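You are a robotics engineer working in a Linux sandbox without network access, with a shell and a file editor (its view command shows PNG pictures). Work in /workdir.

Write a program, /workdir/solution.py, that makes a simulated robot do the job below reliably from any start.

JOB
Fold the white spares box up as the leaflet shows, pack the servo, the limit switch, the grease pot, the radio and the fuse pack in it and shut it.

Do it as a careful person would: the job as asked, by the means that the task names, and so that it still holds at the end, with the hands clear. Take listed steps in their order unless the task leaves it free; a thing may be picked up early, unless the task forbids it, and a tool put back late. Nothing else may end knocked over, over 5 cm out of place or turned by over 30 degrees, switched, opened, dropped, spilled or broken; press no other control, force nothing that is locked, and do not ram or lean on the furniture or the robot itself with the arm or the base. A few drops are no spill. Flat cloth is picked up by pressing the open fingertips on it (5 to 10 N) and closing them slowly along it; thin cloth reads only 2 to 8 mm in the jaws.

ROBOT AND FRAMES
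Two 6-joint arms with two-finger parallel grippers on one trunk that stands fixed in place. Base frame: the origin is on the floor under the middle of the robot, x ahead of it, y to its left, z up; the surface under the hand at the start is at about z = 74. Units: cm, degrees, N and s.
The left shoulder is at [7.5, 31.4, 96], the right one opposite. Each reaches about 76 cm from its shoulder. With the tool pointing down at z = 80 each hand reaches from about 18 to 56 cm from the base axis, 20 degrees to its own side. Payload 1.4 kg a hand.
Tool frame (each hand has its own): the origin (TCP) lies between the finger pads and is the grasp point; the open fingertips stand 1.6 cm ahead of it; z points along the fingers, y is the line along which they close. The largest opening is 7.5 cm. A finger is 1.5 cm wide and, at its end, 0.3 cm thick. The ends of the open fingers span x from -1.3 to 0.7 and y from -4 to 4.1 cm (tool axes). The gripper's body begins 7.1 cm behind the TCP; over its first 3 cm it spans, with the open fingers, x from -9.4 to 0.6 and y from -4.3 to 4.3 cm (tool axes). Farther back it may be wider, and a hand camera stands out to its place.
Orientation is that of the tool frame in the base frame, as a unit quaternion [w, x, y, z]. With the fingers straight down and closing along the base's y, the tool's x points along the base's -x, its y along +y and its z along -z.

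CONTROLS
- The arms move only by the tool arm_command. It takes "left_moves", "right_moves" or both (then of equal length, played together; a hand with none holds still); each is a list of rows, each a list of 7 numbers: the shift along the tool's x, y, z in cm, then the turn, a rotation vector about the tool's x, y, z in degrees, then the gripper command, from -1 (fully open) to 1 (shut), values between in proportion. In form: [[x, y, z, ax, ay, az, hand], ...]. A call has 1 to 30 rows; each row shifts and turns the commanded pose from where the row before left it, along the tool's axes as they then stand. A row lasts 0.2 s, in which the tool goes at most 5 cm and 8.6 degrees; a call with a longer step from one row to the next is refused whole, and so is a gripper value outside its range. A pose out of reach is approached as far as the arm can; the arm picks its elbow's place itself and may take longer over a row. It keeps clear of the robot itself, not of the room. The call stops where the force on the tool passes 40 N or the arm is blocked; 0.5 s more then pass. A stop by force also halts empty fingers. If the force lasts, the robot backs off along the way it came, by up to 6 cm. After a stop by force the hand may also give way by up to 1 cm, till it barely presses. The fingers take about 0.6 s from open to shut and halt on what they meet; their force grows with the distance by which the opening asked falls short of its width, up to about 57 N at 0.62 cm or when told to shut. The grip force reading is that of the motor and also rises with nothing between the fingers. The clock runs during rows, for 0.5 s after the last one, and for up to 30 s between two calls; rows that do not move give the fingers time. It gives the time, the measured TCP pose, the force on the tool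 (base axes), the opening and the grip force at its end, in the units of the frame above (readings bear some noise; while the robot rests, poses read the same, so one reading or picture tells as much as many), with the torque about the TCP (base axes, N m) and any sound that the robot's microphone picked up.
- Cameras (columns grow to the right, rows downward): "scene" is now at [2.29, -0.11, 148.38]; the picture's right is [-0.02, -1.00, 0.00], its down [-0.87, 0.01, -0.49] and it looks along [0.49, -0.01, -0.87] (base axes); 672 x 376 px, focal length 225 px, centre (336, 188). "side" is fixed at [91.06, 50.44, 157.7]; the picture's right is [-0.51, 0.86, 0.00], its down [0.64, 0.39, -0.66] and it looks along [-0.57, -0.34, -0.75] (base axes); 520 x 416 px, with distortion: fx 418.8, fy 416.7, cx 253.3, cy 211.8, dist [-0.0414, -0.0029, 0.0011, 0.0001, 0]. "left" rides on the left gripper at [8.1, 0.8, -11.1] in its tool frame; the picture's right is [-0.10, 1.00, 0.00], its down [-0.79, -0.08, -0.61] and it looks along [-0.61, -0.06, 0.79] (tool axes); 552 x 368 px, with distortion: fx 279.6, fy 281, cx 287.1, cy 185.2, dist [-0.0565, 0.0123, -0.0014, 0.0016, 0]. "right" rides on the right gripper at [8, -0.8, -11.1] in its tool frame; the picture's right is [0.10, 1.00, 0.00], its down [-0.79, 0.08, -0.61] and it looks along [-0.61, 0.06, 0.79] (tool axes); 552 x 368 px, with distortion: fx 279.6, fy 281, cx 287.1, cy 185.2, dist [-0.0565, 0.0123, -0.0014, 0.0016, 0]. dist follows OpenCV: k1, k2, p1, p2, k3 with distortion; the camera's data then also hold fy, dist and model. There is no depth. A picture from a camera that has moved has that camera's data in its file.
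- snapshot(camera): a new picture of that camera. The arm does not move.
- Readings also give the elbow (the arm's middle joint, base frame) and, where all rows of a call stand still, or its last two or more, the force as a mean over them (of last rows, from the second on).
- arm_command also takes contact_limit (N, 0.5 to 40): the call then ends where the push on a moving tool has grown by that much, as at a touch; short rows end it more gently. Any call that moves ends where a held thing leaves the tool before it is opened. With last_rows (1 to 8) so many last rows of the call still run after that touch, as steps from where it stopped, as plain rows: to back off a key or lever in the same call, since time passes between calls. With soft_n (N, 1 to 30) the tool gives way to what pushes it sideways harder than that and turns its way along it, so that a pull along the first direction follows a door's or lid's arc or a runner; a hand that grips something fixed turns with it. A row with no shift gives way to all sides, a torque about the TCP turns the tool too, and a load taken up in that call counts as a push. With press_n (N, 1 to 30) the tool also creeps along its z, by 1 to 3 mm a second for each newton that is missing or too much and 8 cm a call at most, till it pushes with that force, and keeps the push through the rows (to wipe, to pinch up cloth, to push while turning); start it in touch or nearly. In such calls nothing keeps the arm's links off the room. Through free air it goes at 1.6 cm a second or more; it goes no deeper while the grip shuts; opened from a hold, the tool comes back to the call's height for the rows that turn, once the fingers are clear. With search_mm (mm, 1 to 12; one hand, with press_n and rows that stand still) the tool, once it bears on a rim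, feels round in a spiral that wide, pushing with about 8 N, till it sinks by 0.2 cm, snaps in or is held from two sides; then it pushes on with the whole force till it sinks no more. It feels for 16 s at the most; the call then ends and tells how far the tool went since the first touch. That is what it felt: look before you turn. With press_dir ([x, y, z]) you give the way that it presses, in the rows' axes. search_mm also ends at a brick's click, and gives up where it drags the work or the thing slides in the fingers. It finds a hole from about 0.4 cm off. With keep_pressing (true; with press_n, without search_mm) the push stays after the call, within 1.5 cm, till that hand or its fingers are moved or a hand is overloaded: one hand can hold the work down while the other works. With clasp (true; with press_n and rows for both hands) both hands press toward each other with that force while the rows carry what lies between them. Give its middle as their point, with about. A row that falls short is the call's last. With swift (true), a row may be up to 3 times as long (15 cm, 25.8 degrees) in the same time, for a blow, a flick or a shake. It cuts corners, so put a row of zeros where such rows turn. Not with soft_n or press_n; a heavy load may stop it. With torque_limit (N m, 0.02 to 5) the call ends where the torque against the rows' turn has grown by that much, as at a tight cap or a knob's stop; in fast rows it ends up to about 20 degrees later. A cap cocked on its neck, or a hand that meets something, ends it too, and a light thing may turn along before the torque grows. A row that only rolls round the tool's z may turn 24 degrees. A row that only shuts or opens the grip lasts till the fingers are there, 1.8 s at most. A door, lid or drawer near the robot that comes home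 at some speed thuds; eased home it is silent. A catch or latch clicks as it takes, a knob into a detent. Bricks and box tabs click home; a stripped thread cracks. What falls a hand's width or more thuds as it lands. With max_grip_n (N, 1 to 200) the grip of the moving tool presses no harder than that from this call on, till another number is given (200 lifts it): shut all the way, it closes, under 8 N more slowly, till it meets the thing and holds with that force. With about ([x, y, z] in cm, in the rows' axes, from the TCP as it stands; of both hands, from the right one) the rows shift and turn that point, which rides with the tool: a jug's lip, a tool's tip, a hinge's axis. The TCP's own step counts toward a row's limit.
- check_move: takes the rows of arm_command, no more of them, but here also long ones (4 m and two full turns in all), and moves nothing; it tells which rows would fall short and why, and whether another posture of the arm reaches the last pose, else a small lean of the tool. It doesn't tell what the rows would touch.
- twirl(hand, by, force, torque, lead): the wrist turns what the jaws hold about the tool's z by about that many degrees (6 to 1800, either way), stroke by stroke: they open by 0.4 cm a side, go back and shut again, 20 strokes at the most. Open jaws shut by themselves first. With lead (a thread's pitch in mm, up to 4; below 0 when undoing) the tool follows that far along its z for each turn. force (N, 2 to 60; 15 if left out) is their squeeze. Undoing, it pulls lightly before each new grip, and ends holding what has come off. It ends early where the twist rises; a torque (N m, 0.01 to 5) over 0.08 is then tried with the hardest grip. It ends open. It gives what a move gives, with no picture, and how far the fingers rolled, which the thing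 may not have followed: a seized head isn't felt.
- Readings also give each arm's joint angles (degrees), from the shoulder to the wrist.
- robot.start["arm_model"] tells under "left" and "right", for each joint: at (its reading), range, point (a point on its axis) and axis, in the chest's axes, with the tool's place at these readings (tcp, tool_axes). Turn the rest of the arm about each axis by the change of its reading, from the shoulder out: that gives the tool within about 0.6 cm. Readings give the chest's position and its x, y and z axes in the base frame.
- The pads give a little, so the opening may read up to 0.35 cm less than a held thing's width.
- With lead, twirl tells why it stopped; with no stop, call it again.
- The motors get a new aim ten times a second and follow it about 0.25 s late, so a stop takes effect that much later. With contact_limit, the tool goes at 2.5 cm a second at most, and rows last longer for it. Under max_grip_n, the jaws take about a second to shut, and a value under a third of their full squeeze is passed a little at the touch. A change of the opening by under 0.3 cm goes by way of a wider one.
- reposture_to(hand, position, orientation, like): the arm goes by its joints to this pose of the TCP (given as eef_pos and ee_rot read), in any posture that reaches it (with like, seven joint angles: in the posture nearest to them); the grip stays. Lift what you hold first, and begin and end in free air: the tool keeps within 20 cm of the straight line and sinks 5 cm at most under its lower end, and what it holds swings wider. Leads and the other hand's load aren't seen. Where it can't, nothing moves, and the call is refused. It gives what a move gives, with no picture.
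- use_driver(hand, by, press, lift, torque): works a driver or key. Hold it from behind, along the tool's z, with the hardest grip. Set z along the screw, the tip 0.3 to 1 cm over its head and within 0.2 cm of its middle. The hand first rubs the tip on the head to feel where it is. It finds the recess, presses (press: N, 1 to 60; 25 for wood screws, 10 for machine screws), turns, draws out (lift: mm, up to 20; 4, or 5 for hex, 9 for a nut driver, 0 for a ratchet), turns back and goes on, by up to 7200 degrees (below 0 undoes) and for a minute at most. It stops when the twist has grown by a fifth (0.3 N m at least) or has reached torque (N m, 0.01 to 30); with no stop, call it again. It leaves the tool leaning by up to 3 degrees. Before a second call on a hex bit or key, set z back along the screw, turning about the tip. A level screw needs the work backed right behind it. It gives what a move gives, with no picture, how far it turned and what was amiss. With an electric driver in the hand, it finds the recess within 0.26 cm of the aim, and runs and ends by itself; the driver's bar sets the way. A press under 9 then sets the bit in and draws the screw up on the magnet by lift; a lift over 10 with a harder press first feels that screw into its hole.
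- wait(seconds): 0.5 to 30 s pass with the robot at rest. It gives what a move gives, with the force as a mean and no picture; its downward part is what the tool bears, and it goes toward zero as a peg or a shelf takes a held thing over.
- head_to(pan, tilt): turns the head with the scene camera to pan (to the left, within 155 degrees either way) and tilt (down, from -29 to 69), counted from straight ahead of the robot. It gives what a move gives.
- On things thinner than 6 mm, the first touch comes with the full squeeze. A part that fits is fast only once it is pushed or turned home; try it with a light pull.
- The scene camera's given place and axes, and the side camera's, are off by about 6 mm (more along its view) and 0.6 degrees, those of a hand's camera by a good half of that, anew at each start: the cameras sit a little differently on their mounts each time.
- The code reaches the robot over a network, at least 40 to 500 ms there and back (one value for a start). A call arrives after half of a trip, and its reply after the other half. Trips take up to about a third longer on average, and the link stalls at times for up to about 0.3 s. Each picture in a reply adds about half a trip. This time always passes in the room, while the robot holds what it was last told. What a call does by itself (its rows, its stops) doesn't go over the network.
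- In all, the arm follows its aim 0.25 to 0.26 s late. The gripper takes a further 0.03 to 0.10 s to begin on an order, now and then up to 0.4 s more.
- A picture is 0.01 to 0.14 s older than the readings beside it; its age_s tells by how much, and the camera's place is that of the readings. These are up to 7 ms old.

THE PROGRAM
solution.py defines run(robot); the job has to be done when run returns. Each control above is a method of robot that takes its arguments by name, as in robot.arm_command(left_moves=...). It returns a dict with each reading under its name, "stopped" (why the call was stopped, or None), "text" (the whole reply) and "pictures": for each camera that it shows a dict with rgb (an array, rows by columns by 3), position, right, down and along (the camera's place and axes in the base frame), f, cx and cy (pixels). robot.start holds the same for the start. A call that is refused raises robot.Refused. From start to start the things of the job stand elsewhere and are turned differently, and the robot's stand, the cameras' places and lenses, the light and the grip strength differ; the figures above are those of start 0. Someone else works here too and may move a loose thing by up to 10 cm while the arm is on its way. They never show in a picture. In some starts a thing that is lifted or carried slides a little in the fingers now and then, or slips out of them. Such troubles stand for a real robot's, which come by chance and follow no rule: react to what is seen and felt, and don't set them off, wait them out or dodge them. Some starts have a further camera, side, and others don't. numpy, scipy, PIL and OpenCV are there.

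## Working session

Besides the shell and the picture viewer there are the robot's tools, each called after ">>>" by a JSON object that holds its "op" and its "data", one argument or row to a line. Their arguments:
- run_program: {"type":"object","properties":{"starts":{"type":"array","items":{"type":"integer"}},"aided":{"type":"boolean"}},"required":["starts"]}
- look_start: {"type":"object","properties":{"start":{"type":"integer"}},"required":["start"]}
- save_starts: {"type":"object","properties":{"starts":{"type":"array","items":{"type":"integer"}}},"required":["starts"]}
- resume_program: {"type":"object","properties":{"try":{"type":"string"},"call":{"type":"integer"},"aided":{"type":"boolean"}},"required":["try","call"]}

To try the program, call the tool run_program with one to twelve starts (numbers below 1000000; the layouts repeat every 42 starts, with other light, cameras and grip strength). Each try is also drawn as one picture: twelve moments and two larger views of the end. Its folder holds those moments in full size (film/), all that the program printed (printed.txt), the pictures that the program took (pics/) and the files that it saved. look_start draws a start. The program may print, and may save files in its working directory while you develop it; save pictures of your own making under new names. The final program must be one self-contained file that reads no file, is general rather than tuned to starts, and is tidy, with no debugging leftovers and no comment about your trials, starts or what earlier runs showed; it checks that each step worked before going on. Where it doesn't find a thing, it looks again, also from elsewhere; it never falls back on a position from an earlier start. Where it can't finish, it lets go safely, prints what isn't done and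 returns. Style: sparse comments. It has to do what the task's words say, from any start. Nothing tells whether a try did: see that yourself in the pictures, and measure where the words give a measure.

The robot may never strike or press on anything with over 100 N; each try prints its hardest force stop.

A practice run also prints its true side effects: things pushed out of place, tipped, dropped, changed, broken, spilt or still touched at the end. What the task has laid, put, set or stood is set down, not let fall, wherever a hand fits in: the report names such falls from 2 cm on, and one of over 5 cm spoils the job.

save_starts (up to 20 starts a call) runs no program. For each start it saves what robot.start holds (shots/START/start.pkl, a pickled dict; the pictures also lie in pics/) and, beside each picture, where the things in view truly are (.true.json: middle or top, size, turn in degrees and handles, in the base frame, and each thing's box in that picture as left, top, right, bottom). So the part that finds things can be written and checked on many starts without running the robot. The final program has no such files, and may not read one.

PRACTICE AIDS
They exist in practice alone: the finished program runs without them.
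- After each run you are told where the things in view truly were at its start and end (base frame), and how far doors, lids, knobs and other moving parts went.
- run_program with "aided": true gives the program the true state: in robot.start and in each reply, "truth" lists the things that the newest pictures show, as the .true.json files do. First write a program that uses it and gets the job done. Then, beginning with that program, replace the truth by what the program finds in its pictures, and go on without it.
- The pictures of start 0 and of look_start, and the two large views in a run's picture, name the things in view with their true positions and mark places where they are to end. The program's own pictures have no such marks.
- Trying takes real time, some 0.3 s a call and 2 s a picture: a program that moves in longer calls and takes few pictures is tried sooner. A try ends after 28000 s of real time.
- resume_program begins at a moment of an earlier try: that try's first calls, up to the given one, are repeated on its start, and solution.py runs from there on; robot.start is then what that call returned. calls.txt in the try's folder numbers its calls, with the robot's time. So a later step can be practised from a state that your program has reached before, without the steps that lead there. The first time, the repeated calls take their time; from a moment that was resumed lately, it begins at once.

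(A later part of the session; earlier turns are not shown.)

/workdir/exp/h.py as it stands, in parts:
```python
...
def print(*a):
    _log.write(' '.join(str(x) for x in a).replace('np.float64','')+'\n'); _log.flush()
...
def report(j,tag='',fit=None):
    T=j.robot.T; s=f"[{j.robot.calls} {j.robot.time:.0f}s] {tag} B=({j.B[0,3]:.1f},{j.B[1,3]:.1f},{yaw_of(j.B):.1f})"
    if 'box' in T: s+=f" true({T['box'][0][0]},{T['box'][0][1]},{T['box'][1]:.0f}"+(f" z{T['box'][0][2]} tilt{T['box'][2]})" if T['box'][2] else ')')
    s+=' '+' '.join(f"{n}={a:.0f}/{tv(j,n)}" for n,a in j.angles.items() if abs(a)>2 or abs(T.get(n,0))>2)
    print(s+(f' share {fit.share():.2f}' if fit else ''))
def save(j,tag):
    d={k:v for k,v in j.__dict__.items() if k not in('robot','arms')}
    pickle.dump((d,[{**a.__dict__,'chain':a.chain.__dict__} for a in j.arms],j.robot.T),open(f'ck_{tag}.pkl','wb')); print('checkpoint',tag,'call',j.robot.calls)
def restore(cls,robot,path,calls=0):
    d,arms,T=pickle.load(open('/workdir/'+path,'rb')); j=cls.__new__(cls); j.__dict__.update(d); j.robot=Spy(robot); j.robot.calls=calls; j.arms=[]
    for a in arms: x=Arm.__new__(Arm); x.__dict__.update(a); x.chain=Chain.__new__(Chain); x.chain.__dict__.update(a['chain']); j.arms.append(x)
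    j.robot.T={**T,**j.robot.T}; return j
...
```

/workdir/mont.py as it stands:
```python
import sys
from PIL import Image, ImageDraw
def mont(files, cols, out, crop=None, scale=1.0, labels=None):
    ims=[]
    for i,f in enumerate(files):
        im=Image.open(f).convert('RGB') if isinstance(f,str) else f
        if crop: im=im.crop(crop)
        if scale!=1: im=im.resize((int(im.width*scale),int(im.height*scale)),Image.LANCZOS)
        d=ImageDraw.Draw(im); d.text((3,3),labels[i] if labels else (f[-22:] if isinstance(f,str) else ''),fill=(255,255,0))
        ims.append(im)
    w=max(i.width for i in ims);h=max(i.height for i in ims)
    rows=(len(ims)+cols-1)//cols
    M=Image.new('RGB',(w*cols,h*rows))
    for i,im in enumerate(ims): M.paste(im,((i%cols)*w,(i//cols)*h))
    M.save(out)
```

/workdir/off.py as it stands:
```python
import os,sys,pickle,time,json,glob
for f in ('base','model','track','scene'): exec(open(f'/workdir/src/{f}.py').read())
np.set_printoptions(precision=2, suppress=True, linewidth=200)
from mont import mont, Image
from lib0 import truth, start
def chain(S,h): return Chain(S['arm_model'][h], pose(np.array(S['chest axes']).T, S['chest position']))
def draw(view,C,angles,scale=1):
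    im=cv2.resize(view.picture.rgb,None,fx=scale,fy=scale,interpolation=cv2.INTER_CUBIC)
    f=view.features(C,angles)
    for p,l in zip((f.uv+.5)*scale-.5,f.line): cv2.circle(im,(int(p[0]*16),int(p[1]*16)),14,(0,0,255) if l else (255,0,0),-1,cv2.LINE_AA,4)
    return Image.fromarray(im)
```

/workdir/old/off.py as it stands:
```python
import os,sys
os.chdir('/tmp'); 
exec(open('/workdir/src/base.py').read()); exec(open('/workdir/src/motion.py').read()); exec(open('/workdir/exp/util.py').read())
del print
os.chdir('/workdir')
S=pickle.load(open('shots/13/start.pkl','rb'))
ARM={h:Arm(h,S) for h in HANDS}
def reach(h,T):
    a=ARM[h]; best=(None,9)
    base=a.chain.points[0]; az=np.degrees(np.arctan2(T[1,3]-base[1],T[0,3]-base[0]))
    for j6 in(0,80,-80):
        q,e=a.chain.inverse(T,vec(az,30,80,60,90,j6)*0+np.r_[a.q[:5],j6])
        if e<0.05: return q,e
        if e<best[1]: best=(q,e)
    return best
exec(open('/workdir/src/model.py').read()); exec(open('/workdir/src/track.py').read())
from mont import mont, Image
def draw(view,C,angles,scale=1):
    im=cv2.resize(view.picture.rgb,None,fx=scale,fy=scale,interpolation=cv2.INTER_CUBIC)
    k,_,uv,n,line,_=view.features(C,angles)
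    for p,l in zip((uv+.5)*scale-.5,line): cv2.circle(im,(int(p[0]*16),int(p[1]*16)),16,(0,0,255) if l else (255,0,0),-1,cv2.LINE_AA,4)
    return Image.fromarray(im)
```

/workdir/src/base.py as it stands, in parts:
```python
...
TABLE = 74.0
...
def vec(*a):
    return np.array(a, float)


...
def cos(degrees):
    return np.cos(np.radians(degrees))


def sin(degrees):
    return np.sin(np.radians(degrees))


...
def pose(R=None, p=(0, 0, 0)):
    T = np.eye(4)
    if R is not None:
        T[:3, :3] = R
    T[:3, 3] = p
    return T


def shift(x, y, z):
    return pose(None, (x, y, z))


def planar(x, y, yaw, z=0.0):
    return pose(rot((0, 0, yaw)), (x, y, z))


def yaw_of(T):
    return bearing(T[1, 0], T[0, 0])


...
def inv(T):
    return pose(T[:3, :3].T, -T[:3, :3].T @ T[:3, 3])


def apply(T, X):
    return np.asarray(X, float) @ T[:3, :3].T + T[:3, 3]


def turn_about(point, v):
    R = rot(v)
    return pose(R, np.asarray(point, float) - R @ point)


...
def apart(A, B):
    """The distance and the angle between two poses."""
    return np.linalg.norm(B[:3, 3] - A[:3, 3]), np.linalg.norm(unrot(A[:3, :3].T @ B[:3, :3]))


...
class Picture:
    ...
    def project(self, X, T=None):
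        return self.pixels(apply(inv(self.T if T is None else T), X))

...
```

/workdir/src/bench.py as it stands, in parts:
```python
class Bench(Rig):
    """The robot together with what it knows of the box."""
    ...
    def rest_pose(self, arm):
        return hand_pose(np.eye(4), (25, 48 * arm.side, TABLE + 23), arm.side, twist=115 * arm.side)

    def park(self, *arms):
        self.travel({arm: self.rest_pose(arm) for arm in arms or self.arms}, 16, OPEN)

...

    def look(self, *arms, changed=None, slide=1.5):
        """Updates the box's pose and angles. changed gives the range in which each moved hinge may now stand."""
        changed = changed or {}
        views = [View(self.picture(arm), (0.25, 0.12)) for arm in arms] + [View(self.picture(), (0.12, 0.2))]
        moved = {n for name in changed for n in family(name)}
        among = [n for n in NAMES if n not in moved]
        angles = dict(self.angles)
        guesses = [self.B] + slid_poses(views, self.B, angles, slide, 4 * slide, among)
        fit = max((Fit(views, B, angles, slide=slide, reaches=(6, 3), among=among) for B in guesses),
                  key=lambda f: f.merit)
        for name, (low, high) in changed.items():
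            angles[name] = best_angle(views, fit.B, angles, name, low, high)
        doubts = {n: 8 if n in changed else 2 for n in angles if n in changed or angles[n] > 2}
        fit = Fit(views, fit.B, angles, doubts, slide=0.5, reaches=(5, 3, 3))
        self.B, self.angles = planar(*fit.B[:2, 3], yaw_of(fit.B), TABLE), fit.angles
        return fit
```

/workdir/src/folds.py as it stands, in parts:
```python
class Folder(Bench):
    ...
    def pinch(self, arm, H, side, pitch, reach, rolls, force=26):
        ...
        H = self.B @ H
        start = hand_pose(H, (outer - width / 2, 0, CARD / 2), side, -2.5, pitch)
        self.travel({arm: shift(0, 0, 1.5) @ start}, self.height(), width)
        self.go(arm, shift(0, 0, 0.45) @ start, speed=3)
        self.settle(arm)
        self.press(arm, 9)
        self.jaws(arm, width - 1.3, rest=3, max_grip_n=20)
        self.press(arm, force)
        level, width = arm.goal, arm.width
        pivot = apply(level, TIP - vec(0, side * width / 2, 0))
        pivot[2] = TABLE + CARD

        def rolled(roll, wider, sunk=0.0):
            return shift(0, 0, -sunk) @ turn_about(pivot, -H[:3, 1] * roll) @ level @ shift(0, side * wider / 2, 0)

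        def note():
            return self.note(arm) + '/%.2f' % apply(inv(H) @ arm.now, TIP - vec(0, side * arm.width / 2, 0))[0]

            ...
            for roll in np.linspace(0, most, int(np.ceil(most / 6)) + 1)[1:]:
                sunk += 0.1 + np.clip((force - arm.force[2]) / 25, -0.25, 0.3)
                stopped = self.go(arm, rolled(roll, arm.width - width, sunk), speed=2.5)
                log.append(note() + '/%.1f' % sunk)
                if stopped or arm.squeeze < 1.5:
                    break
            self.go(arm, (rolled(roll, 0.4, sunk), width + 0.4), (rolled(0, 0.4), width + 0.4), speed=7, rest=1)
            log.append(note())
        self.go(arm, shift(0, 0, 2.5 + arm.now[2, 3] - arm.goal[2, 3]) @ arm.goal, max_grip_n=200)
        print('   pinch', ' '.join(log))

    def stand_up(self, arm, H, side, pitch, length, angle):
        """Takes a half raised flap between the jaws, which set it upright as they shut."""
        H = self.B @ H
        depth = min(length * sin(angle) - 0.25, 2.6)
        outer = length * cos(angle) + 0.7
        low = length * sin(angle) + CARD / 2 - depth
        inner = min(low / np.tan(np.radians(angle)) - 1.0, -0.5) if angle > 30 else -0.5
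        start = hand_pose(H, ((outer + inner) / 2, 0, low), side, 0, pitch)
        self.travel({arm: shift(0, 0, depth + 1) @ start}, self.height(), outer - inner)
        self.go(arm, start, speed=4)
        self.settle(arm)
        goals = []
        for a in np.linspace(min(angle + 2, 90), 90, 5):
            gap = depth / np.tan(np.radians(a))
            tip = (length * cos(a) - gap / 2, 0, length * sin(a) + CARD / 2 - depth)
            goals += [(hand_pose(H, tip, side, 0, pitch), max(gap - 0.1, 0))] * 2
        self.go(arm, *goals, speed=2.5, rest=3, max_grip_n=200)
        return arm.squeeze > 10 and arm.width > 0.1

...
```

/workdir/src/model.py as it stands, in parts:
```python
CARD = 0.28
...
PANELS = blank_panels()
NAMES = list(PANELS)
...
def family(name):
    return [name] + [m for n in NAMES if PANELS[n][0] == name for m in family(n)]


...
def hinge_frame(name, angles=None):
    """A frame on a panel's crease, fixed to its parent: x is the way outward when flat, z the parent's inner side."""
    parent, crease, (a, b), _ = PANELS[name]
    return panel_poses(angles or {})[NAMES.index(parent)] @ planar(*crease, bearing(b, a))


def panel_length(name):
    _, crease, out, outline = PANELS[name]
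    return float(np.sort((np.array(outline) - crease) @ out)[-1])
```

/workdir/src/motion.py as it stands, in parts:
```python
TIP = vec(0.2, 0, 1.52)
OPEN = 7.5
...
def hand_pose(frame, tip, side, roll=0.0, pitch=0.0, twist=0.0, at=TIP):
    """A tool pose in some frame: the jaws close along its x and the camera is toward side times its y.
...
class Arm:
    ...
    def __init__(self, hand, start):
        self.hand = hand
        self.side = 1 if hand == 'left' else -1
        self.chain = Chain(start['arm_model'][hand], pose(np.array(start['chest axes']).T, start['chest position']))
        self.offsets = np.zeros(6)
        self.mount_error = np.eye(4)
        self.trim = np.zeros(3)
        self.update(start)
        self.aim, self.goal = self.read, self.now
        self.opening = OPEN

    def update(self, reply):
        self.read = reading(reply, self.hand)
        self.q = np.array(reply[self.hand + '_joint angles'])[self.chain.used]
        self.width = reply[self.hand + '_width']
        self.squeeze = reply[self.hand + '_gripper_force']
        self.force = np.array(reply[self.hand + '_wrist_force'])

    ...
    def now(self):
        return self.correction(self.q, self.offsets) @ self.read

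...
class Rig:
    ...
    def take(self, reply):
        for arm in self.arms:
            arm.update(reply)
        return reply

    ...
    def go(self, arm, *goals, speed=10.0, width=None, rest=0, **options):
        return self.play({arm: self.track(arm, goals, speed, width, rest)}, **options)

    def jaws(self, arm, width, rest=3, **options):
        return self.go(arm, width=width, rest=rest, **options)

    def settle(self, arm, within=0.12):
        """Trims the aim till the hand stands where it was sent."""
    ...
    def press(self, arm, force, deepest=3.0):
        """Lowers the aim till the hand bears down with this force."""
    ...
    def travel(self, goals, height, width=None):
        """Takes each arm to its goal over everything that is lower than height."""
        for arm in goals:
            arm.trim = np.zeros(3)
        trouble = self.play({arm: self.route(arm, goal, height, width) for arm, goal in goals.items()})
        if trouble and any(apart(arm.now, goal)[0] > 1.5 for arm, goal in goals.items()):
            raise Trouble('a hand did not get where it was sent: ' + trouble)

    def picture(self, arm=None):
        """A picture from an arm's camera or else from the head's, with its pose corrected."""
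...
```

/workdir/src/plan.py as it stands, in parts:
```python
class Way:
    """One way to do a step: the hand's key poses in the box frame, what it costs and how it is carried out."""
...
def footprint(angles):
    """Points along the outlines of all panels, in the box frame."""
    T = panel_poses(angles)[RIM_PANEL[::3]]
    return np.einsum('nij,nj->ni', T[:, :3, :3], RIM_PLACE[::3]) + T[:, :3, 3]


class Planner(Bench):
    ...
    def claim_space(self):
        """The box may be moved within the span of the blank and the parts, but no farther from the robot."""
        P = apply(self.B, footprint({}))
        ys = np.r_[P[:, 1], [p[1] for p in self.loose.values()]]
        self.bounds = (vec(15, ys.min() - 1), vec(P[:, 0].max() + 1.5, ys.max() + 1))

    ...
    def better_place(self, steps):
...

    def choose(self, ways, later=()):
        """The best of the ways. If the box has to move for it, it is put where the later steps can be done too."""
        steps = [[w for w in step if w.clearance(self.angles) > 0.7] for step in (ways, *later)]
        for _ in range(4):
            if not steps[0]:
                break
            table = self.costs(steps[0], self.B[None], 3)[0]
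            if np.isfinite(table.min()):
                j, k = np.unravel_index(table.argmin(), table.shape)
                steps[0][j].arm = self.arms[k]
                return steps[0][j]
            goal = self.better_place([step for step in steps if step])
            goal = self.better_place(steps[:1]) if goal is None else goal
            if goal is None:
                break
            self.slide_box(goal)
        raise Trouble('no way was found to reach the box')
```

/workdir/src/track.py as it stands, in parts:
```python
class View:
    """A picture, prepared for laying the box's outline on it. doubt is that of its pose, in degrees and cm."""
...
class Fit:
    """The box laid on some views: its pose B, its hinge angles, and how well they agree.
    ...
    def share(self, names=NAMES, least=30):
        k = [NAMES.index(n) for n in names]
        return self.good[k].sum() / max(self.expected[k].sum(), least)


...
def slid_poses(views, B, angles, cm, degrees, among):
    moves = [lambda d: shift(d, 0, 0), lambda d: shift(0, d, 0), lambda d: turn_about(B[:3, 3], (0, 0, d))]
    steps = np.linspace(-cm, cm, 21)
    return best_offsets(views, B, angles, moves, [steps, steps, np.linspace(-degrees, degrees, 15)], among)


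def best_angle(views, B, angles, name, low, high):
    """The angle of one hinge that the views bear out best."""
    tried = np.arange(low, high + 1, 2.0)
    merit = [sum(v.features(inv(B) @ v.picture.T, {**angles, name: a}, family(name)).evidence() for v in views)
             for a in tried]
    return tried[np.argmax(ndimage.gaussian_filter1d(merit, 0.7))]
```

```bash
cd /workdir && python3 - <<'E'
s=open('src/folds.py').read()
a=s.index("    def stand_up(")
s='''

SPOTS = {'side': (-6, 0, 6), 'wing': (-2, 0, 2), 'flap': (-4, 0, 4)}


def crease_frames(name, angles):
    """Hinge frames at the places along a flap where a hand may work."""
    return [hinge_frame(name, angles) @ shift(0, y + {'wing+': 1.2, 'wing-': -1.2}.get(name, 0), 0) for y in SPOTS[name[:4]]]


def about_crease(H, degrees):
    """The turn that folds the panel of this hinge frame on by so many degrees."""
    return turn_about(apply(H, (0, 0, CARD / 2)), -H[:3, 1] * degrees)


def prising_ways(name, angles):
    ways = []
    for H, side, pitch in itertools.product(crease_frames(name, angles), (1, -1), (-12, 0, 10, 20)):
        at = TIP - vec(0, side * (panel_length(name) + 1) / 2, 0)
        poses = [hand_pose(H, (-0.8, 0, z), side, roll, pitch, at=at) for z, roll in ((3, -3), (0.3, -3), (0.3, 15), (0.3, 31))]
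        ways.append(Way(abs(pitch) / 5, poses, 7.0, [name], apply(H, (-1, 0, 0)), H=H, side=side, pitch=pitch))
    return ways


def bending_ways(name, angles, most):
    ways = []
    for H, side, pitch in itertools.product(crease_frames(name, angles), (1, -1), (-15, 0, 12, 24, 33)):
        poses = [hand_pose(H, tip, side, 0, pitch) for tip in ((2.5, 0, 0.4), (2.5, 0, 3.5), (0, 0, 7))]
        poses += [about_crease(H, share * (most - 90)) @ hand_pose(H, (0, 0, z), side, 0, pitch)
                  for z in (2.2, 4.4) for share in (0.5, 1)]
        ways.append(Way(abs(pitch) / 12, poses, 4.0, family(name), H[:3, 3], H=H, side=side, pitch=pitch))
    return ways


def ear_ways(name, angles, most):
    H, angle = hinge_frame(name, angles), angles[name]
    up, out = H[:3, 1] * np.sign(H[2, 1]), H[:3, 0] * cos(angle) + H[:3, 2] * sin(angle)
    F = pose(np.array([np.cross(out, up), out, up]).T, apply(H, (0, 0, CARD / 2)))
    ways = []
    for side, pitch in itertools.product((1, -1), (-15, 0, 12, 24, 33)):
        grip = hand_pose(F, (0, 3.0, 0.6), side, 0, pitch)
        poses = [grip, shift(0, 0, 3) @ grip] + [about_crease(H, t - angle) @ grip for t in np.linspace(angle, most, 6)]
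        ways.append(Way(abs(pitch) / 12, poses, 2.5, [name, PANELS[name][0]], H=H))
    return ways


class Folder(Planner):
    def height(self):
        """A height over the table that clears the box and the parts."""
        return max(4.0, 2 + footprint(self.angles)[:, 2].max())

    def approach(self, arm, goal, above, width, **options):
        """Brings a hand down to the goal from above, after taking the other one out of the way."""
        other = self.other(arm)
        if apart(other.goal, self.rest_pose(other))[0] > 5 and not other.busy:
            self.park(other)
        self.travel({arm: shift(0, 0, above) @ goal}, self.height(), width)
        self.go(arm, goal, speed=4, **options)
        self.settle(arm)

    def lift_off(self, arm, cm):
        """Takes the load off a hand that bears down, and raises it."""
        self.go(arm, shift(0, 0, cm + max(0, arm.now[2, 3] - arm.goal[2, 3])) @ arm.goal, max_grip_n=200)

    def slide_box(self, goal):
        """Drags the box over the table with two fingertips on its floor."""
        D = inv(self.B) @ goal
        ways = []
        for u, v, twist, pitch in itertools.product((-4, 0), (1, 5), range(0, 360, 30), (0, 15, 28)):
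            T = hand_pose(np.eye(4), (u * np.sign(self.B[0, 0]), v, CARD), 1, 0, pitch, twist)
            ways.append(Way(pitch / 12 + abs(u) / 4, [T, D @ T, shift(0, 0, 3) @ T], 7.5))
        way = self.choose(ways, may_move=False)
        arm, start, end = way.arm, self.B @ way.poses[0], goal @ way.poses[0]
        self.approach(arm, shift(0, 0, 0.4) @ start, 1.5, OPEN)
        self.press(arm, 8)
        touch = arm.now
        sunk = shift(0, 0, arm.goal[2, 3] - start[2, 3])
        self.go(arm, sunk @ end, speed=5)
        miss = end[:3, 3] - arm.now[:3, 3]
        self.go(arm, shift(miss[0], miss[1], 0) @ arm.goal, speed=3)
        moved = arm.now @ inv(touch) @ self.B
        self.B = planar(*moved[:2, 3], yaw_of(moved), TABLE)
        arm.goal = shift(*(arm.now[:2, 3] - arm.goal[:2, 3]), 0) @ arm.goal
        self.lift_off(arm, 5)
        print('   slid', goal[:2, 3], yaw_of(goal), self.B[:2, 3], yaw_of(self.B))
        self.look(arm, slide=2.5)

    def prise(self, way, reach, rolls, force=26):
        """Prises up a flap's edge, reach from the crease: one tip bears on the card, the other rolls the edge up."""
        arm, side, H = way.arm, way.side, self.B @ way.H
        inner, outer = -1.7, reach + 0.4
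        start = hand_pose(H, ((inner + outer) / 2, 0, CARD / 2 + 0.45), side, -2.5, way.pitch)
        self.approach(arm, start, 1.2, outer - inner)
        self.press(arm, 9)
        self.jaws(arm, outer - inner - 1.3, rest=3, max_grip_n=20)
        self.press(arm, force)
'''+s[s.index("        level, width = arm.goal"):s.index("        self.go(arm, shift(0, 0, 2.5 + arm.now")]+'''        self.lift_off(arm, 3.5)
        print('   pinch', ' '.join(log))

    def stand_up(self, way, length, angle):
        """Takes a half raised flap between the jaws, which set it upright as they shut."""
        arm, H = way.arm, self.B @ way.H
        depth = min(length * sin(angle) - 0.25, 2.4)
        low = length * sin(angle) + CARD / 2 - depth
        ends = length * cos(angle), low * cos(angle) / sin(angle)
        outer = max(ends) + (0.7 if angle < 45 else 1.3)
        inner = min(ends) - 1.3 if angle > 30 else -0.5
        self.approach(arm, hand_pose(H, ((outer + inner) / 2, 0, low), way.side, 0, way.pitch), depth + 1, outer - inner)
        goals = []
        for a in np.linspace(min(angle + 2, 90), 90, 5 if angle < 60 else 2):
            gap = depth * cos(a) / sin(a)
            tip = (length * cos(a) - gap / 2, 0, length * sin(a) + CARD / 2 - depth)
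            goals += [(hand_pose(H, tip, way.side, 0, way.pitch), max(gap - 0.1, 0))] * 2
        self.go(arm, *goals, speed=2.5, rest=3, max_grip_n=200)
        return arm.squeeze > 10 and arm.width > 0.1

    def bend(self, arm, H, start, most, end, dwell):
        """Turns the held flap about its crease to most, lets the fold set, comes back to end and lets go."""
        H, held = self.B @ H, arm.goal

        def arc(a, b):
            return [about_crease(H, t - start) @ held for t in np.linspace(a, b, int(abs(b - a) / 7) + 2)[1:]]

        self.go(arm, *arc(start, most), speed=7)
        print('   bent', self.note(arm))
        if dwell:
            self.take(self.robot.wait(seconds=dwell))
        self.go(arm, *arc(most, end), speed=7)
        self.jaws(arm, 2.5, rest=2)
        self.go(arm, shift(0, 0, 4.5) @ arm.goal)

    def fold_ear(self, name, most, dwell):
        way = self.choose(ear_ways(name, self.angles, most))
        self.approach(way.arm, self.B @ way.poses[0], 3, 3.0)
        self.jaws(way.arm, 0, rest=4, max_grip_n=200)
        self.bend(way.arm, way.H, self.angles[name], most, 70, dwell)
        return self.look(way.arm, changed={name: (-10, 110)}, slide=2.5)
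'''
open('src/folds.py','w').write(s)
s=open('src/plan.py').read()
s=s.replace("def choose(self, ways, later=()):","def choose(self, ways, later=(), may_move=True):")
s=s.replace("            goal = self.better_place([step","            if not may_move:\n                break\n            goal = self.better_place([step")
open('src/plan.py','w').write(s)
s=open('src/motion.py').read()
s=s.replace("        self.opening = OPEN\n","        self.opening = OPEN\n        self.busy = False\n")
open('src/motion.py','w').write(s)
s=open('b2').read().replace("bench,folds","bench,plan,folds"); open('b2','w').write(s)
s=open('exp/h.py').read()
s+='''ITEMS=['servo','limit switch','grease pot','radio','fuse pack']
def cheat(j):
    j.loose={n:np.array(j.robot.T[n]['centre']) for n in ITEMS if n in j.robot.T}; j.claim_space()
    for a in j.arms: a.busy=False
'''
open('exp/h.py','w').write(s)
E
cat > exp/e14.py <<'E'
def up(j,n,most,dwell):
    j.watch=(n,); w=j.choose(bending_ways(n,j.angles,most))
    ok=j.stand_up(w,panel_length(n),j.angles[n]); s=j.note(w.arm); j.bend(w.arm,w.H,90,most,85,dwell)
    report(j,f'{w.arm.hand} p{w.pitch} {ok} {s} {most} {dwell}',j.look(w.arm,changed={n:(0,120)},slide=2.5))
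def pri(j,n):
    j.watch=(n,); w=j.choose(prising_ways(n,j.angles),[bending_ways(n,j.angles,122)])
    j.prise(w,panel_length(n)*cos(j.angles[n]),(23,32))
    report(j,f'prised {w.arm.hand} p{w.pitch}',j.look(w.arm,changed={n:(0,40)}))
def run(robot):
    j=restore(Folder,robot,'runs/023_start13/ck_gripped.pkl',71); L,R=j.arms; cheat(j)
    up(j,'side-',122,10); up(j,'side-',122,20)
    for k in range(3):
        pri(j,'side+')
        if j.angles['side+']>8: break
    save(j,'far')
    up(j,'side+',122,30)
    if j.angles['side+']<75: up(j,'side+',122,30)
    save(j,'walls')
    for n,d in(('back ear-',5),('back ear+',0),('front ear-',0),('front ear+',10)):
        j.watch=(n,); report(j,n,j.fold_ear(n,120,d))
    save(j,'ears')
E
./b2 exp/e14.py
```

```text
(no output)
```

>>> {"op": "resume_program", "data": {
  "try": "runs/023_start13",
  "call": 71,
  "aided": true
}}

```text
start 13: the program crashed; ended at 425 s after 184 calls; force stops 0; side effects: none; picture: runs/025_start13/film.png
truly, at the start (base frame, cm): white spares box middle [41.7, 1.5, 74.1], turned 18.0 degrees; servo middle [62.0, -21.9, 75.0], turned 0.0 degrees; white spares box inside top [41.7, 1.7, 74.3], turned 18.0 degrees; limit switch middle [46.9, -24.4, 74.9], turned -113.0 degrees; grease pot middle [27.3, -25.6, 75.2], turned -82.0 degrees; radio middle [28.4, 48.6, 75.0], turned -118.0 degrees; fuse pack middle [50.3, 37.4, 75.1], turned 163.0 degrees; white spares box left front ear middle [34.8, -13.0, 74.1], turned to -0.0 degrees (shut 90.0, open 0.0); white spares box wall top middle [46.1, -12.2, 74.1], turned to -0.0 degrees (shut 90.0, open 0.0); white spares box inner wall middle [47.0, -14.8, 74.1], turned to 0.0 degrees (shut 90.0, open 0.0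); white spares box front wall middle [45.3, -9.5, 74.1], turned to -0.0 degrees (shut 90.0, open 0.0); white spares box left side middle [31.2, -1.8, 74.1], turned to 0.0 degrees (shut 90.0, open 0.0); line sensor middle [34.0, -36.5, 75.8], turned -90.0 degrees; long spacer middle [45.0, -36.4, 76.3], turned -90.0 degrees; white spares box lid flap middle [31.6, 33.3, 74.1], turned to 0.0 degrees (shut 90.0, open 0.0); white spares box right front ear middle [55.9, -6.3, 74.1], turned to -0.0 degrees (shut 90.0, open 0.0)
truly, at the end (base frame, cm): white spares box middle [38.3, 0.6, 74.2], turned 12.0 degrees; servo middle [62.0, -21.9, 75.0], turned 0.0 degrees; white spares box inside top [38.2, 0.7, 74.3], turned 12.0 degrees; limit switch middle [46.9, -24.4, 74.9], turned -113.0 degrees; grease pot middle [27.3, -25.6, 75.2], turned -82.0 degrees; radio middle [28.4, 48.6, 75.0], turned -118.0 degrees; fuse pack middle [50.3, 37.4, 75.1], turned 163.0 degrees; white spares box left side middle [27.5, -1.6, 75.1], turned to 22.2 degrees (shut 90.0, open 0.0); white spares box back wall middle [35.9, 11.9, 74.2], turned to -0.0 degrees (shut 90.0, open 0.0); white spares box right side middle [49.1, 2.8, 74.2], turned to 0.2 degrees (shut 90.0, open 0.0); white spares box front wall middle [40.6, -10.8, 74.2], turned to 0.1 degrees (shut 90.0, open 0.0); white spares box left back ear middle [25.2, 9.7, 75.1], turned to 0.2 degrees (shut 90.0, open 0.0); white spares box wall top middle [41.1, -13.6, 74.2], turned to -0.0 degrees (shut 90.0, open 0.0); white spares box left front ear middle [29.9, -13.1, 75.1], turned to -0.0 degrees (shut 90.0, open 0.0); white spares box right back ear middle [46.8, 14.1, 74.2], turned to 0.7 degrees (shut 90.0, open 0.0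); white spares box right front ear middle [51.5, -8.7, 74.2], turned to 0.3 degrees (shut 90.0, open 0.0)
truly, parts that move: white spares box left front ear turns from 90 (shut) to 0 (open) degrees: -0 at the start, -0 to -0 on the way, -0 at the end; white spares box wall top turns from 90 (shut) to 0 (open) degrees: -0 at the start, -0 to -0 on the way, -0 at the end; white spares box inner wall turns from 90 (shut) to 0 (open) degrees: 0 at the start, 0 to 0 on the way, -0 at the end; white spares box front wall turns from 90 (shut) to 0 (open) degrees: -0 at the start, -0 to 0.5 on the way, 0.1 at the end; white spares box left side turns from 90 (shut) to 0 (open) degrees: 0 at the start, 0 to 23.9 on the way, 22.2 at the end; white spares box lid flap turns from 90 (shut) to 0 (open) degrees: 0 at the start, 0 to 0 on the way, 0 at the end; white spares box right front ear turns from 90 (shut) to 0 (open) degrees: -0 at the start, -0 to 0.3 on the way, 0.3 at the end; white spares box left back ear turns from 90 (shut) to 0 (open) degrees: 0 at the start, 0 to 0.3 on the way, 0.2 at the end
Traceback (most recent call last):
  File "solution.py", line 1243, in run
    j.watch=(n,); report(j,n,j.fold_ear(n,120,d))
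                             ~~~~~~~~~~^^^^^^^^^
  File "solution.py", line 1171, in fold_ear
    way = self.choose(ear_ways(name, self.angles, most))
  File "solution.py", line 1015, in choose
    raise Trouble('no way was found to reach the box')
<run_path>.Trouble: no way was found to reach the box
```

```bash
cd /workdir; ./show
```

```text
/workdir/runs/025_start13
   bent 5/41/0.01/2
[82 145s] left p12 False 5/41/0.01/-0 122 10 B=(42.4,1.2,20.2) true(43.3,1.1,20) side-=4/5 share 0.73
   bent 22/41/0.00/2
[93 182s] left p0 True 24/52/0.51/2 122 20 B=(44.8,1.6,20.1) true(49.4,2.8,20) side-=108/22 share 0.31
   pinch |0/4/4.61/24/0.18 0/0/4.51/27/0.06/0.2 0/0/6.09/23/0.11 |0/6/5.05/24/0.27 0/0/4.55/26/0.32/0.2 0/0/6.12/23/0.37
[119 210s] prised left p20 B=(44.7,1.5,20.3) true(49.1,2.5,20) side+=39/0 side-=107/22 share 0.36
checkpoint far call 119
   bent 0/41/0.00/-3
[130 256s] left p12 False 0/41/0.00/-2 122 30 B=(45.3,1.6,20.2) true(49.1,2.5,20) side+=87/0 side-=109/22 share 0.42
checkpoint walls call 130
   bent 0/40/0.02/0
[144 287s] back ear- B=(48.3,3.0,20.4) true(49.1,2.5,20) side+=87/0 side-=109/22 share 0.54
   bent 1/41/0.00/0
[157 312s] back ear+ B=(48.3,2.9,20.5) true(49.1,2.5,20) side+=81/0 back ear+=-7/1 side-=109/22 share 0.72
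   slid [46.31 -0.1 ] 14.517965838556401 [46.92 -0.1 ] 15.860558166333098
   slid [45.07  0.22] 18.60527751358742 [45.9   0.15] 18.112150075527264
   bent -0/40/0.00/0
[200 364s] front ear- B=(46.2,0.2,18.6) true(47.2,0.1,18) side+=77/0 back ear+=-7/1? side-=110/22 share 0.66
   slid [40.21  0.17] 0.6141809842491988 [40.81 -0.04] 0.5020456014366486
   slid [37.39 -0.04] 4.976642649500006 [37.57 -0.05] 4.36367348933335
   slid [38.97  0.74] 3.573685253870643 [39.9   0.29] 4.810486633571647
   slid [35.92  0.41] 7.584093614874055 [36.57  0.27] 7.226101076546461

Traceback (most recent call last):
  File "solution.py", line 1243, in run
    j.watch=(n,); report(j,n,j.fold_ear(n,120,d))
                             ~~~~~~~~~~^^^^^^^^^
  File "solution.py", line 1171, in fold_ear
    way = self.choose(ear_ways(name, self.angles, most))
  File "solution.py", line 1015, in choose
    raise Trouble('no way was found to reach the box')
<run_path>.Trouble: no way was found to reach the box
```

```bash
cd /workdir && python3 - <<'E'
s=open('src/bench.py').read()
a=s.index("    def look(")
s=s[:a]+'''    def interpret(self, views, changed, slide):
        """Lays the box on the views: first its pose, by the panels that haven't moved, then the hinges that have."""
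        moved = {n for name in changed for n in family(name)}
        among = [n for n in NAMES if n not in moved]
        angles = dict(self.angles)
        guesses = [self.B] + slid_poses(views if slide < 3 else views[-1:], self.B, angles, slide, 3 * slide + 2, among)
        if slide >= 3:
            guesses += [slid_poses(views, B, angles, 1.2, 4, among)[0] for B in guesses[1:]]
        fit = max((Fit(views, B, angles, slide=1.5, reaches=(6, 3), among=among) for B in guesses), key=lambda f: f.merit)
        for name, (low, high) in changed.items():
            angles[name] = best_angle(views, fit.B, angles, name, low, high)
        doubts = {n: 8 if n in changed else 2 for n in angles if n in changed or angles[n] > 2}
        return Fit(views, fit.B, angles, doubts, slide=0.5, reaches=(5, 3, 3))

    def look(self, *arms, changed=None, slide=1.5):
        """Updates the box's pose and angles. changed gives the range in which each moved hinge may now stand."""
        changed = changed or {}
        views = [View(self.picture(arm), (0.25, 0.12)) for arm in arms] + [View(self.picture(), (0.12, 0.2))]
        self.seen(views, changed, slide)
        fit = self.interpret(views, changed, slide)
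        if fit.share() < 0.68:
            fit = max(fit, self.interpret(views, changed, 7), key=lambda f: f.merit)
        self.B, self.angles = planar(*fit.B[:2, 3], yaw_of(fit.B), TABLE), fit.angles
        return fit
'''
open('src/bench.py','w').write(s)
s=open('exp/h.py').read()
s+='''def _seen(j,views,changed,slide):
    pickle.dump(dict(views=[(v.picture.__dict__,v.doubt) for v in views],B=j.B,angles=j.angles,changed=changed,slide=slide,T=dict(j.robot.T),fresh=set(j.robot.fresh)),open(f'look_{j.robot.calls:03d}.pkl','wb'))
Bench.seen=_seen
class Stop(Exception): pass
def check(j,tag,fit):
    report(j,tag,fit); T=j.robot.T
    bad=[n for n,a in j.angles.items() if n in j.robot.fresh and abs(a-T[n])>9]
    if bad or fit.share()<0.5: raise Stop(str(bad))
def guarded(f):
    def run(robot):
        try: f(robot)
        except (Stop,Trouble) as e: print('STOP',type(e).__name__,e)
    return run
'''
open('exp/h.py','w').write(s)
E
cat > exp/e14.py <<'E'
def up(j,n,most,dwell):
    j.watch=(n,); w=j.choose(bending_ways(n,j.angles,most))
    ok=j.stand_up(w,panel_length(n),j.angles[n]); s=j.note(w.arm)
    if ok and w.arm.width<0.35: j.bend(w.arm,w.H,90,most,85,dwell)
    else: j.jaws(w.arm,2.5); j.go(w.arm,shift(0,0,3)@w.arm.goal)
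    check(j,f'{w.arm.hand} p{w.pitch} {ok} {s} {most} {dwell}',j.look(w.arm,changed={n:(0,120)},slide=2.5))
def pri(j,n):
    j.watch=(n,); w=j.choose(prising_ways(n,j.angles),[bending_ways(n,j.angles,122)])
    j.prise(w,panel_length(n)*cos(j.angles[n]),(23,32) if j.angles[n]<3 else (32,))
    check(j,f'prised {w.arm.hand} p{w.pitch}',j.look(w.arm,changed={n:(0,40)}))
def wall(j,n,dwells):
    dwells=list(dwells)
    for k in range(7):
        if j.angles[n]<10: pri(j,n)
        else:
            up(j,n,122,dwells[0])
            if j.angles[n]>55: dwells.pop(0)
            if not dwells: return
    raise Stop('no progress')
@guarded
def run(robot):
    j=restore(Folder,robot,'runs/019_start13/ck_survey.pkl',37); L,R=j.arms; cheat(j)
    wall(j,'side-',(10,20)); wall(j,'side+',(30,))
    save(j,'walls')
    for n,d in(('back ear-',5),('back ear+',0),('front ear-',0),('front ear+',10)):
        j.watch=(n,); check(j,n,j.fold_ear(n,120,d))
    save(j,'ears')
E
./b2 exp/e14.py
```

```text
(no output)
```

>>> {"op": "resume_program", "data": {
  "try": "runs/019_start13",
  "call": 37,
  "aided": true
}}

```text
start 13: the program ran to its end; ended at 329 s after 131 calls; force stops 0; side effects: none; picture: runs/026_start13/film.png
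truly, at the start (base frame, cm): white spares box middle [41.7, 1.5, 74.1], turned 18.0 degrees; servo middle [62.0, -21.9, 75.0], turned 0.0 degrees; white spares box inside top [41.7, 1.7, 74.3], turned 18.0 degrees; limit switch middle [46.9, -24.4, 74.9], turned -113.0 degrees; grease pot middle [27.3, -25.6, 75.2], turned -82.0 degrees; radio middle [28.4, 48.6, 75.0], turned -118.0 degrees; fuse pack middle [50.3, 37.4, 75.1], turned 163.0 degrees; white spares box left front ear middle [34.8, -13.0, 74.1], turned to -0.0 degrees (shut 90.0, open 0.0); white spares box wall top middle [46.1, -12.2, 74.1], turned to -0.0 degrees (shut 90.0, open 0.0); white spares box inner wall middle [47.0, -14.8, 74.1], turned to 0.0 degrees (shut 90.0, open 0.0); white spares box front wall middle [45.3, -9.5, 74.1], turned to -0.0 degrees (shut 90.0, open 0.0); white spares box left side middle [31.2, -1.8, 74.1], turned to 0.0 degrees (shut 90.0, open 0.0); line sensor middle [34.0, -36.5, 75.8], turned -90.0 degrees; long spacer middle [45.0, -36.4, 76.3], turned -90.0 degrees; white spares box lid flap middle [31.6, 33.3, 74.1], turned to 0.0 degrees (shut 90.0, open 0.0); white spares box right front ear middle [55.9, -6.3, 74.1], turned to -0.0 degrees (shut 90.0, open 0.0)
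truly, at the end (base frame, cm): white spares box middle [44.0, 1.4, 74.2], turned 14.0 degrees; servo middle [62.0, -21.9, 75.0], turned 0.0 degrees; white spares box inside top [44.0, 1.6, 74.3], turned 14.0 degrees; limit switch middle [46.9, -24.4, 74.9], turned -113.0 degrees; grease pot middle [27.3, -25.6, 75.2], turned -82.0 degrees; radio middle [28.4, 48.6, 75.0], turned -118.0 degrees; fuse pack middle [50.3, 37.4, 75.1], turned 163.0 degrees; white spares box left back ear middle [34.8, 9.4, 77.3], turned to 66.9 degrees (shut 90.0, open 0.0); white spares box back wall middle [41.3, 12.7, 74.2], turned to -0.1 degrees (shut 90.0, open 0.0); white spares box left side middle [34.8, -0.8, 76.5], turned to 70.2 degrees (shut 90.0, open 0.0); white spares box left lid wing middle [28.8, 21.4, 74.2], turned to 0.7 degrees (shut 90.0, open 0.0); white spares box lid middle [38.7, 23.5, 74.1], turned to 0.1 degrees (shut 90.0, open 0.0); white spares box right back ear middle [50.4, 14.9, 76.5], turned to 0.6 degrees (shut 90.0, open 0.0); white spares box right side middle [53.2, 3.6, 76.5], turned to 72.2 degrees (shut 90.0, open 0.0); white spares box left front ear middle [37.6, -12.2, 76.5], turned to -0.0 degrees (shut 90.0, open 0.0); white spares box right lid wing middle [48.4, 26.2, 74.2], turned to 0.2 degrees (shut 90.0, open 0.0)
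truly, parts that move: white spares box left front ear turns from 90 (shut) to 0 (open) degrees: -0 at the start, -0 to -0 on the way, -0 at the end; white spares box wall top turns from 90 (shut) to 0 (open) degrees: -0 at the start, -0 to -0 on the way, -0 at the end; white spares box inner wall turns from 90 (shut) to 0 (open) degrees: 0 at the start, 0 to 0 on the way, 0 at the end; white spares box front wall turns from 90 (shut) to 0 (open) degrees: -0 at the start, -0 to 0.7 on the way, 0.7 at the end; white spares box left side turns from 90 (shut) to 0 (open) degrees: 0 at the start, 0 to 119.7 on the way, 70.2 at the end; white spares box lid flap turns from 90 (shut) to 0 (open) degrees: 0 at the start, 0 to 0 on the way, 0 at the end; white spares box right front ear turns from 90 (shut) to 0 (open) degrees: -0 at the start, -0 to 0.4 on the way, 0.3 at the end; white spares box left back ear turns from 90 (shut) to 0 (open) degrees: 0 at the start, 0 to 116.2 on the way, 66.9 at the end
```

```bash
cd /workdir; ./show
```

```text
/workdir/runs/026_start13
   pinch |0/14/5.76/25/-0.91 6/13/5.72/26/-0.95/0.2 13/12/5.70/26/-0.88/0.3 19/9/5.62/25/-0.79/0.3 26/12/5.57/25/-0.68/0.5 7/0/6.12/27/-0.93 |7/14/5.63/25/-0.81 12/13/5.60/26/-0.85/0.1 19/10/5.58/26/-0.82/0.2 25/8/5.53/27/-0.70/0.3 31/11/5.27/24/-0.39/0.4 38/8/5.19/26/-0.37/0.6 42/6/4.77/23/0.23/0.7 17/0/6.12/26/-0.18
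[64 113s] prised left p0 B=(41.0,1.9,18.5) true(41.9,1.7,18) side-=15/17 share 0.72
   bent 119/53/0.20/5
[75 139s] left p0 True 87/53/0.20/2 122 10 B=(40.8,1.5,18.7) true(41.7,1.4,18) side-=71/70 share 0.61
   bent 118/25/0.23/4
[86 173s] left p0 True 88/25/0.23/1 122 20 B=(41.0,1.6,19.3) true(41.9,1.6,19) side-=70/70 share 0.60
   pinch |1/13/5.71/26/-1.17 7/12/5.70/27/-1.16/0.1 14/11/5.65/29/-1.13/0.2 3/0/5.10/30/-0.94/0.1 3/0/6.13/26/-0.93 |3/8/5.68/26/-1.13 9/8/5.65/26/-1.08/0.1 15/10/5.64/29/-0.99/0.2 21/8/5.60/31/-0.99/0.2 26/9/5.53/31/-0.92/0.1 32/9/5.47/30/-0.76/-0.0 13/0/4.49/22/1.08/-0.1 13/0/6.12/27/1.07
[118 216s] prised left p0 B=(41.8,2.1,18.3) true(42.7,2.0,18) side+=10/13 side-=70/70 share 0.81
   pinch |13/14/5.70/25/-1.23 18/13/5.68/27/-1.32/0.1 25/10/5.66/30/-1.25/0.2 32/13/5.57/30/-1.06/0.2 38/9/5.46/31/-0.96/0.1 42/6/4.64/28/0.13/-0.0 48/4/4.61/26/0.70/0.0 20/0/6.10/24/1.49
[146 252s] prised left p10 B=(42.6,2.1,16.8) true(43.5,2.0,16) side+=20/20 side-=71/70 share 0.83
   bent 122/53/0.19/6
[157 300s] left p12 True 87/53/0.22/7 122 30 B=(43.3,2.1,17.2) true(44.1,2.0,17) side+=76/72 side-=71/69 share 0.76
checkpoint walls call 157
   bent 115/53/0.20/2
[168 329s] back ear- B=(43.2,1.9,14.5) true(44.0,1.4,14) side+=75/72 side-=70/70 back ear-=77/67 share 0.63
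STOP Stop ['back ear-']
```

```bash
cd /workdir && cat > lk.py <<'E'
exec(open('/workdir/off.py').read())
for f in ('motion','calib','bench'): exec(open(f'/workdir/src/{f}.py').read())
def load(path):
    d=pickle.load(open(path,'rb')); vs=[]
    for p,doubt in d['views']:
        P=Picture.__new__(Picture); P.__dict__.update(p); vs.append(View(P,doubt))
    j=Bench.__new__(Bench); j.B=d['B']; j.angles=d['angles']; return j,vs,d
def crop(view,B,im,scale):
    if view.picture.rgb.shape[1]!=672: return im.rotate(180)
    c=view.picture.project(apply(B,(0,6,0)))*scale; return im.crop((int(c[0]-138*scale),int(c[1]-92*scale),int(c[0]+138*scale),int(c[1]+92*scale))).resize((552,368))
def show(paths,out='/workdir/v/a.png',cols=4,scale=0.7,raw=False):
    ims=[];lab=[]
    for p in paths:
        j,vs,d=load(p); fit=j.interpret(vs,d['changed'],d['slide'])
        for v,C in zip(vs,fit.cameras):
            s=2 if v.picture.rgb.shape[1]==672 else 1
            ims.append(crop(v,fit.B,draw(v,inv(fit.B)@(C if not raw else shift(0,0,-500)),fit.angles,s),s)); lab.append(p[-7:-4])
    mont(ims,cols,out,labels=lab,scale=scale)
if __name__=='__main__':
    show(sys.argv[1:],cols=2,scale=1)
E
ls runs/026_start13/; python3 lk.py runs/026_start13/look_{077,159,170}.pkl 2>&1 | tail -3
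```

```text
calls.txt
ck_walls.pkl
film
film.png
log.txt
look_064.pkl
look_075.pkl
look_086.pkl
look_118.pkl
look_146.pkl
look_157.pkl
look_168.pkl
pics
printed.txt
solution.py
    d=pickle.load(open(path,'rb')); vs=[]
                  ~~~~^^^^^^^^^^^
FileNotFoundError: [Errno 2] No such file or directory: 'runs/026_start13/look_077.pkl'
```

```bash
cd /workdir && python3 lk.py runs/026_start13/look_{075,157,168}.pkl 2>&1 | tail -3
```

```text
(no output)
```

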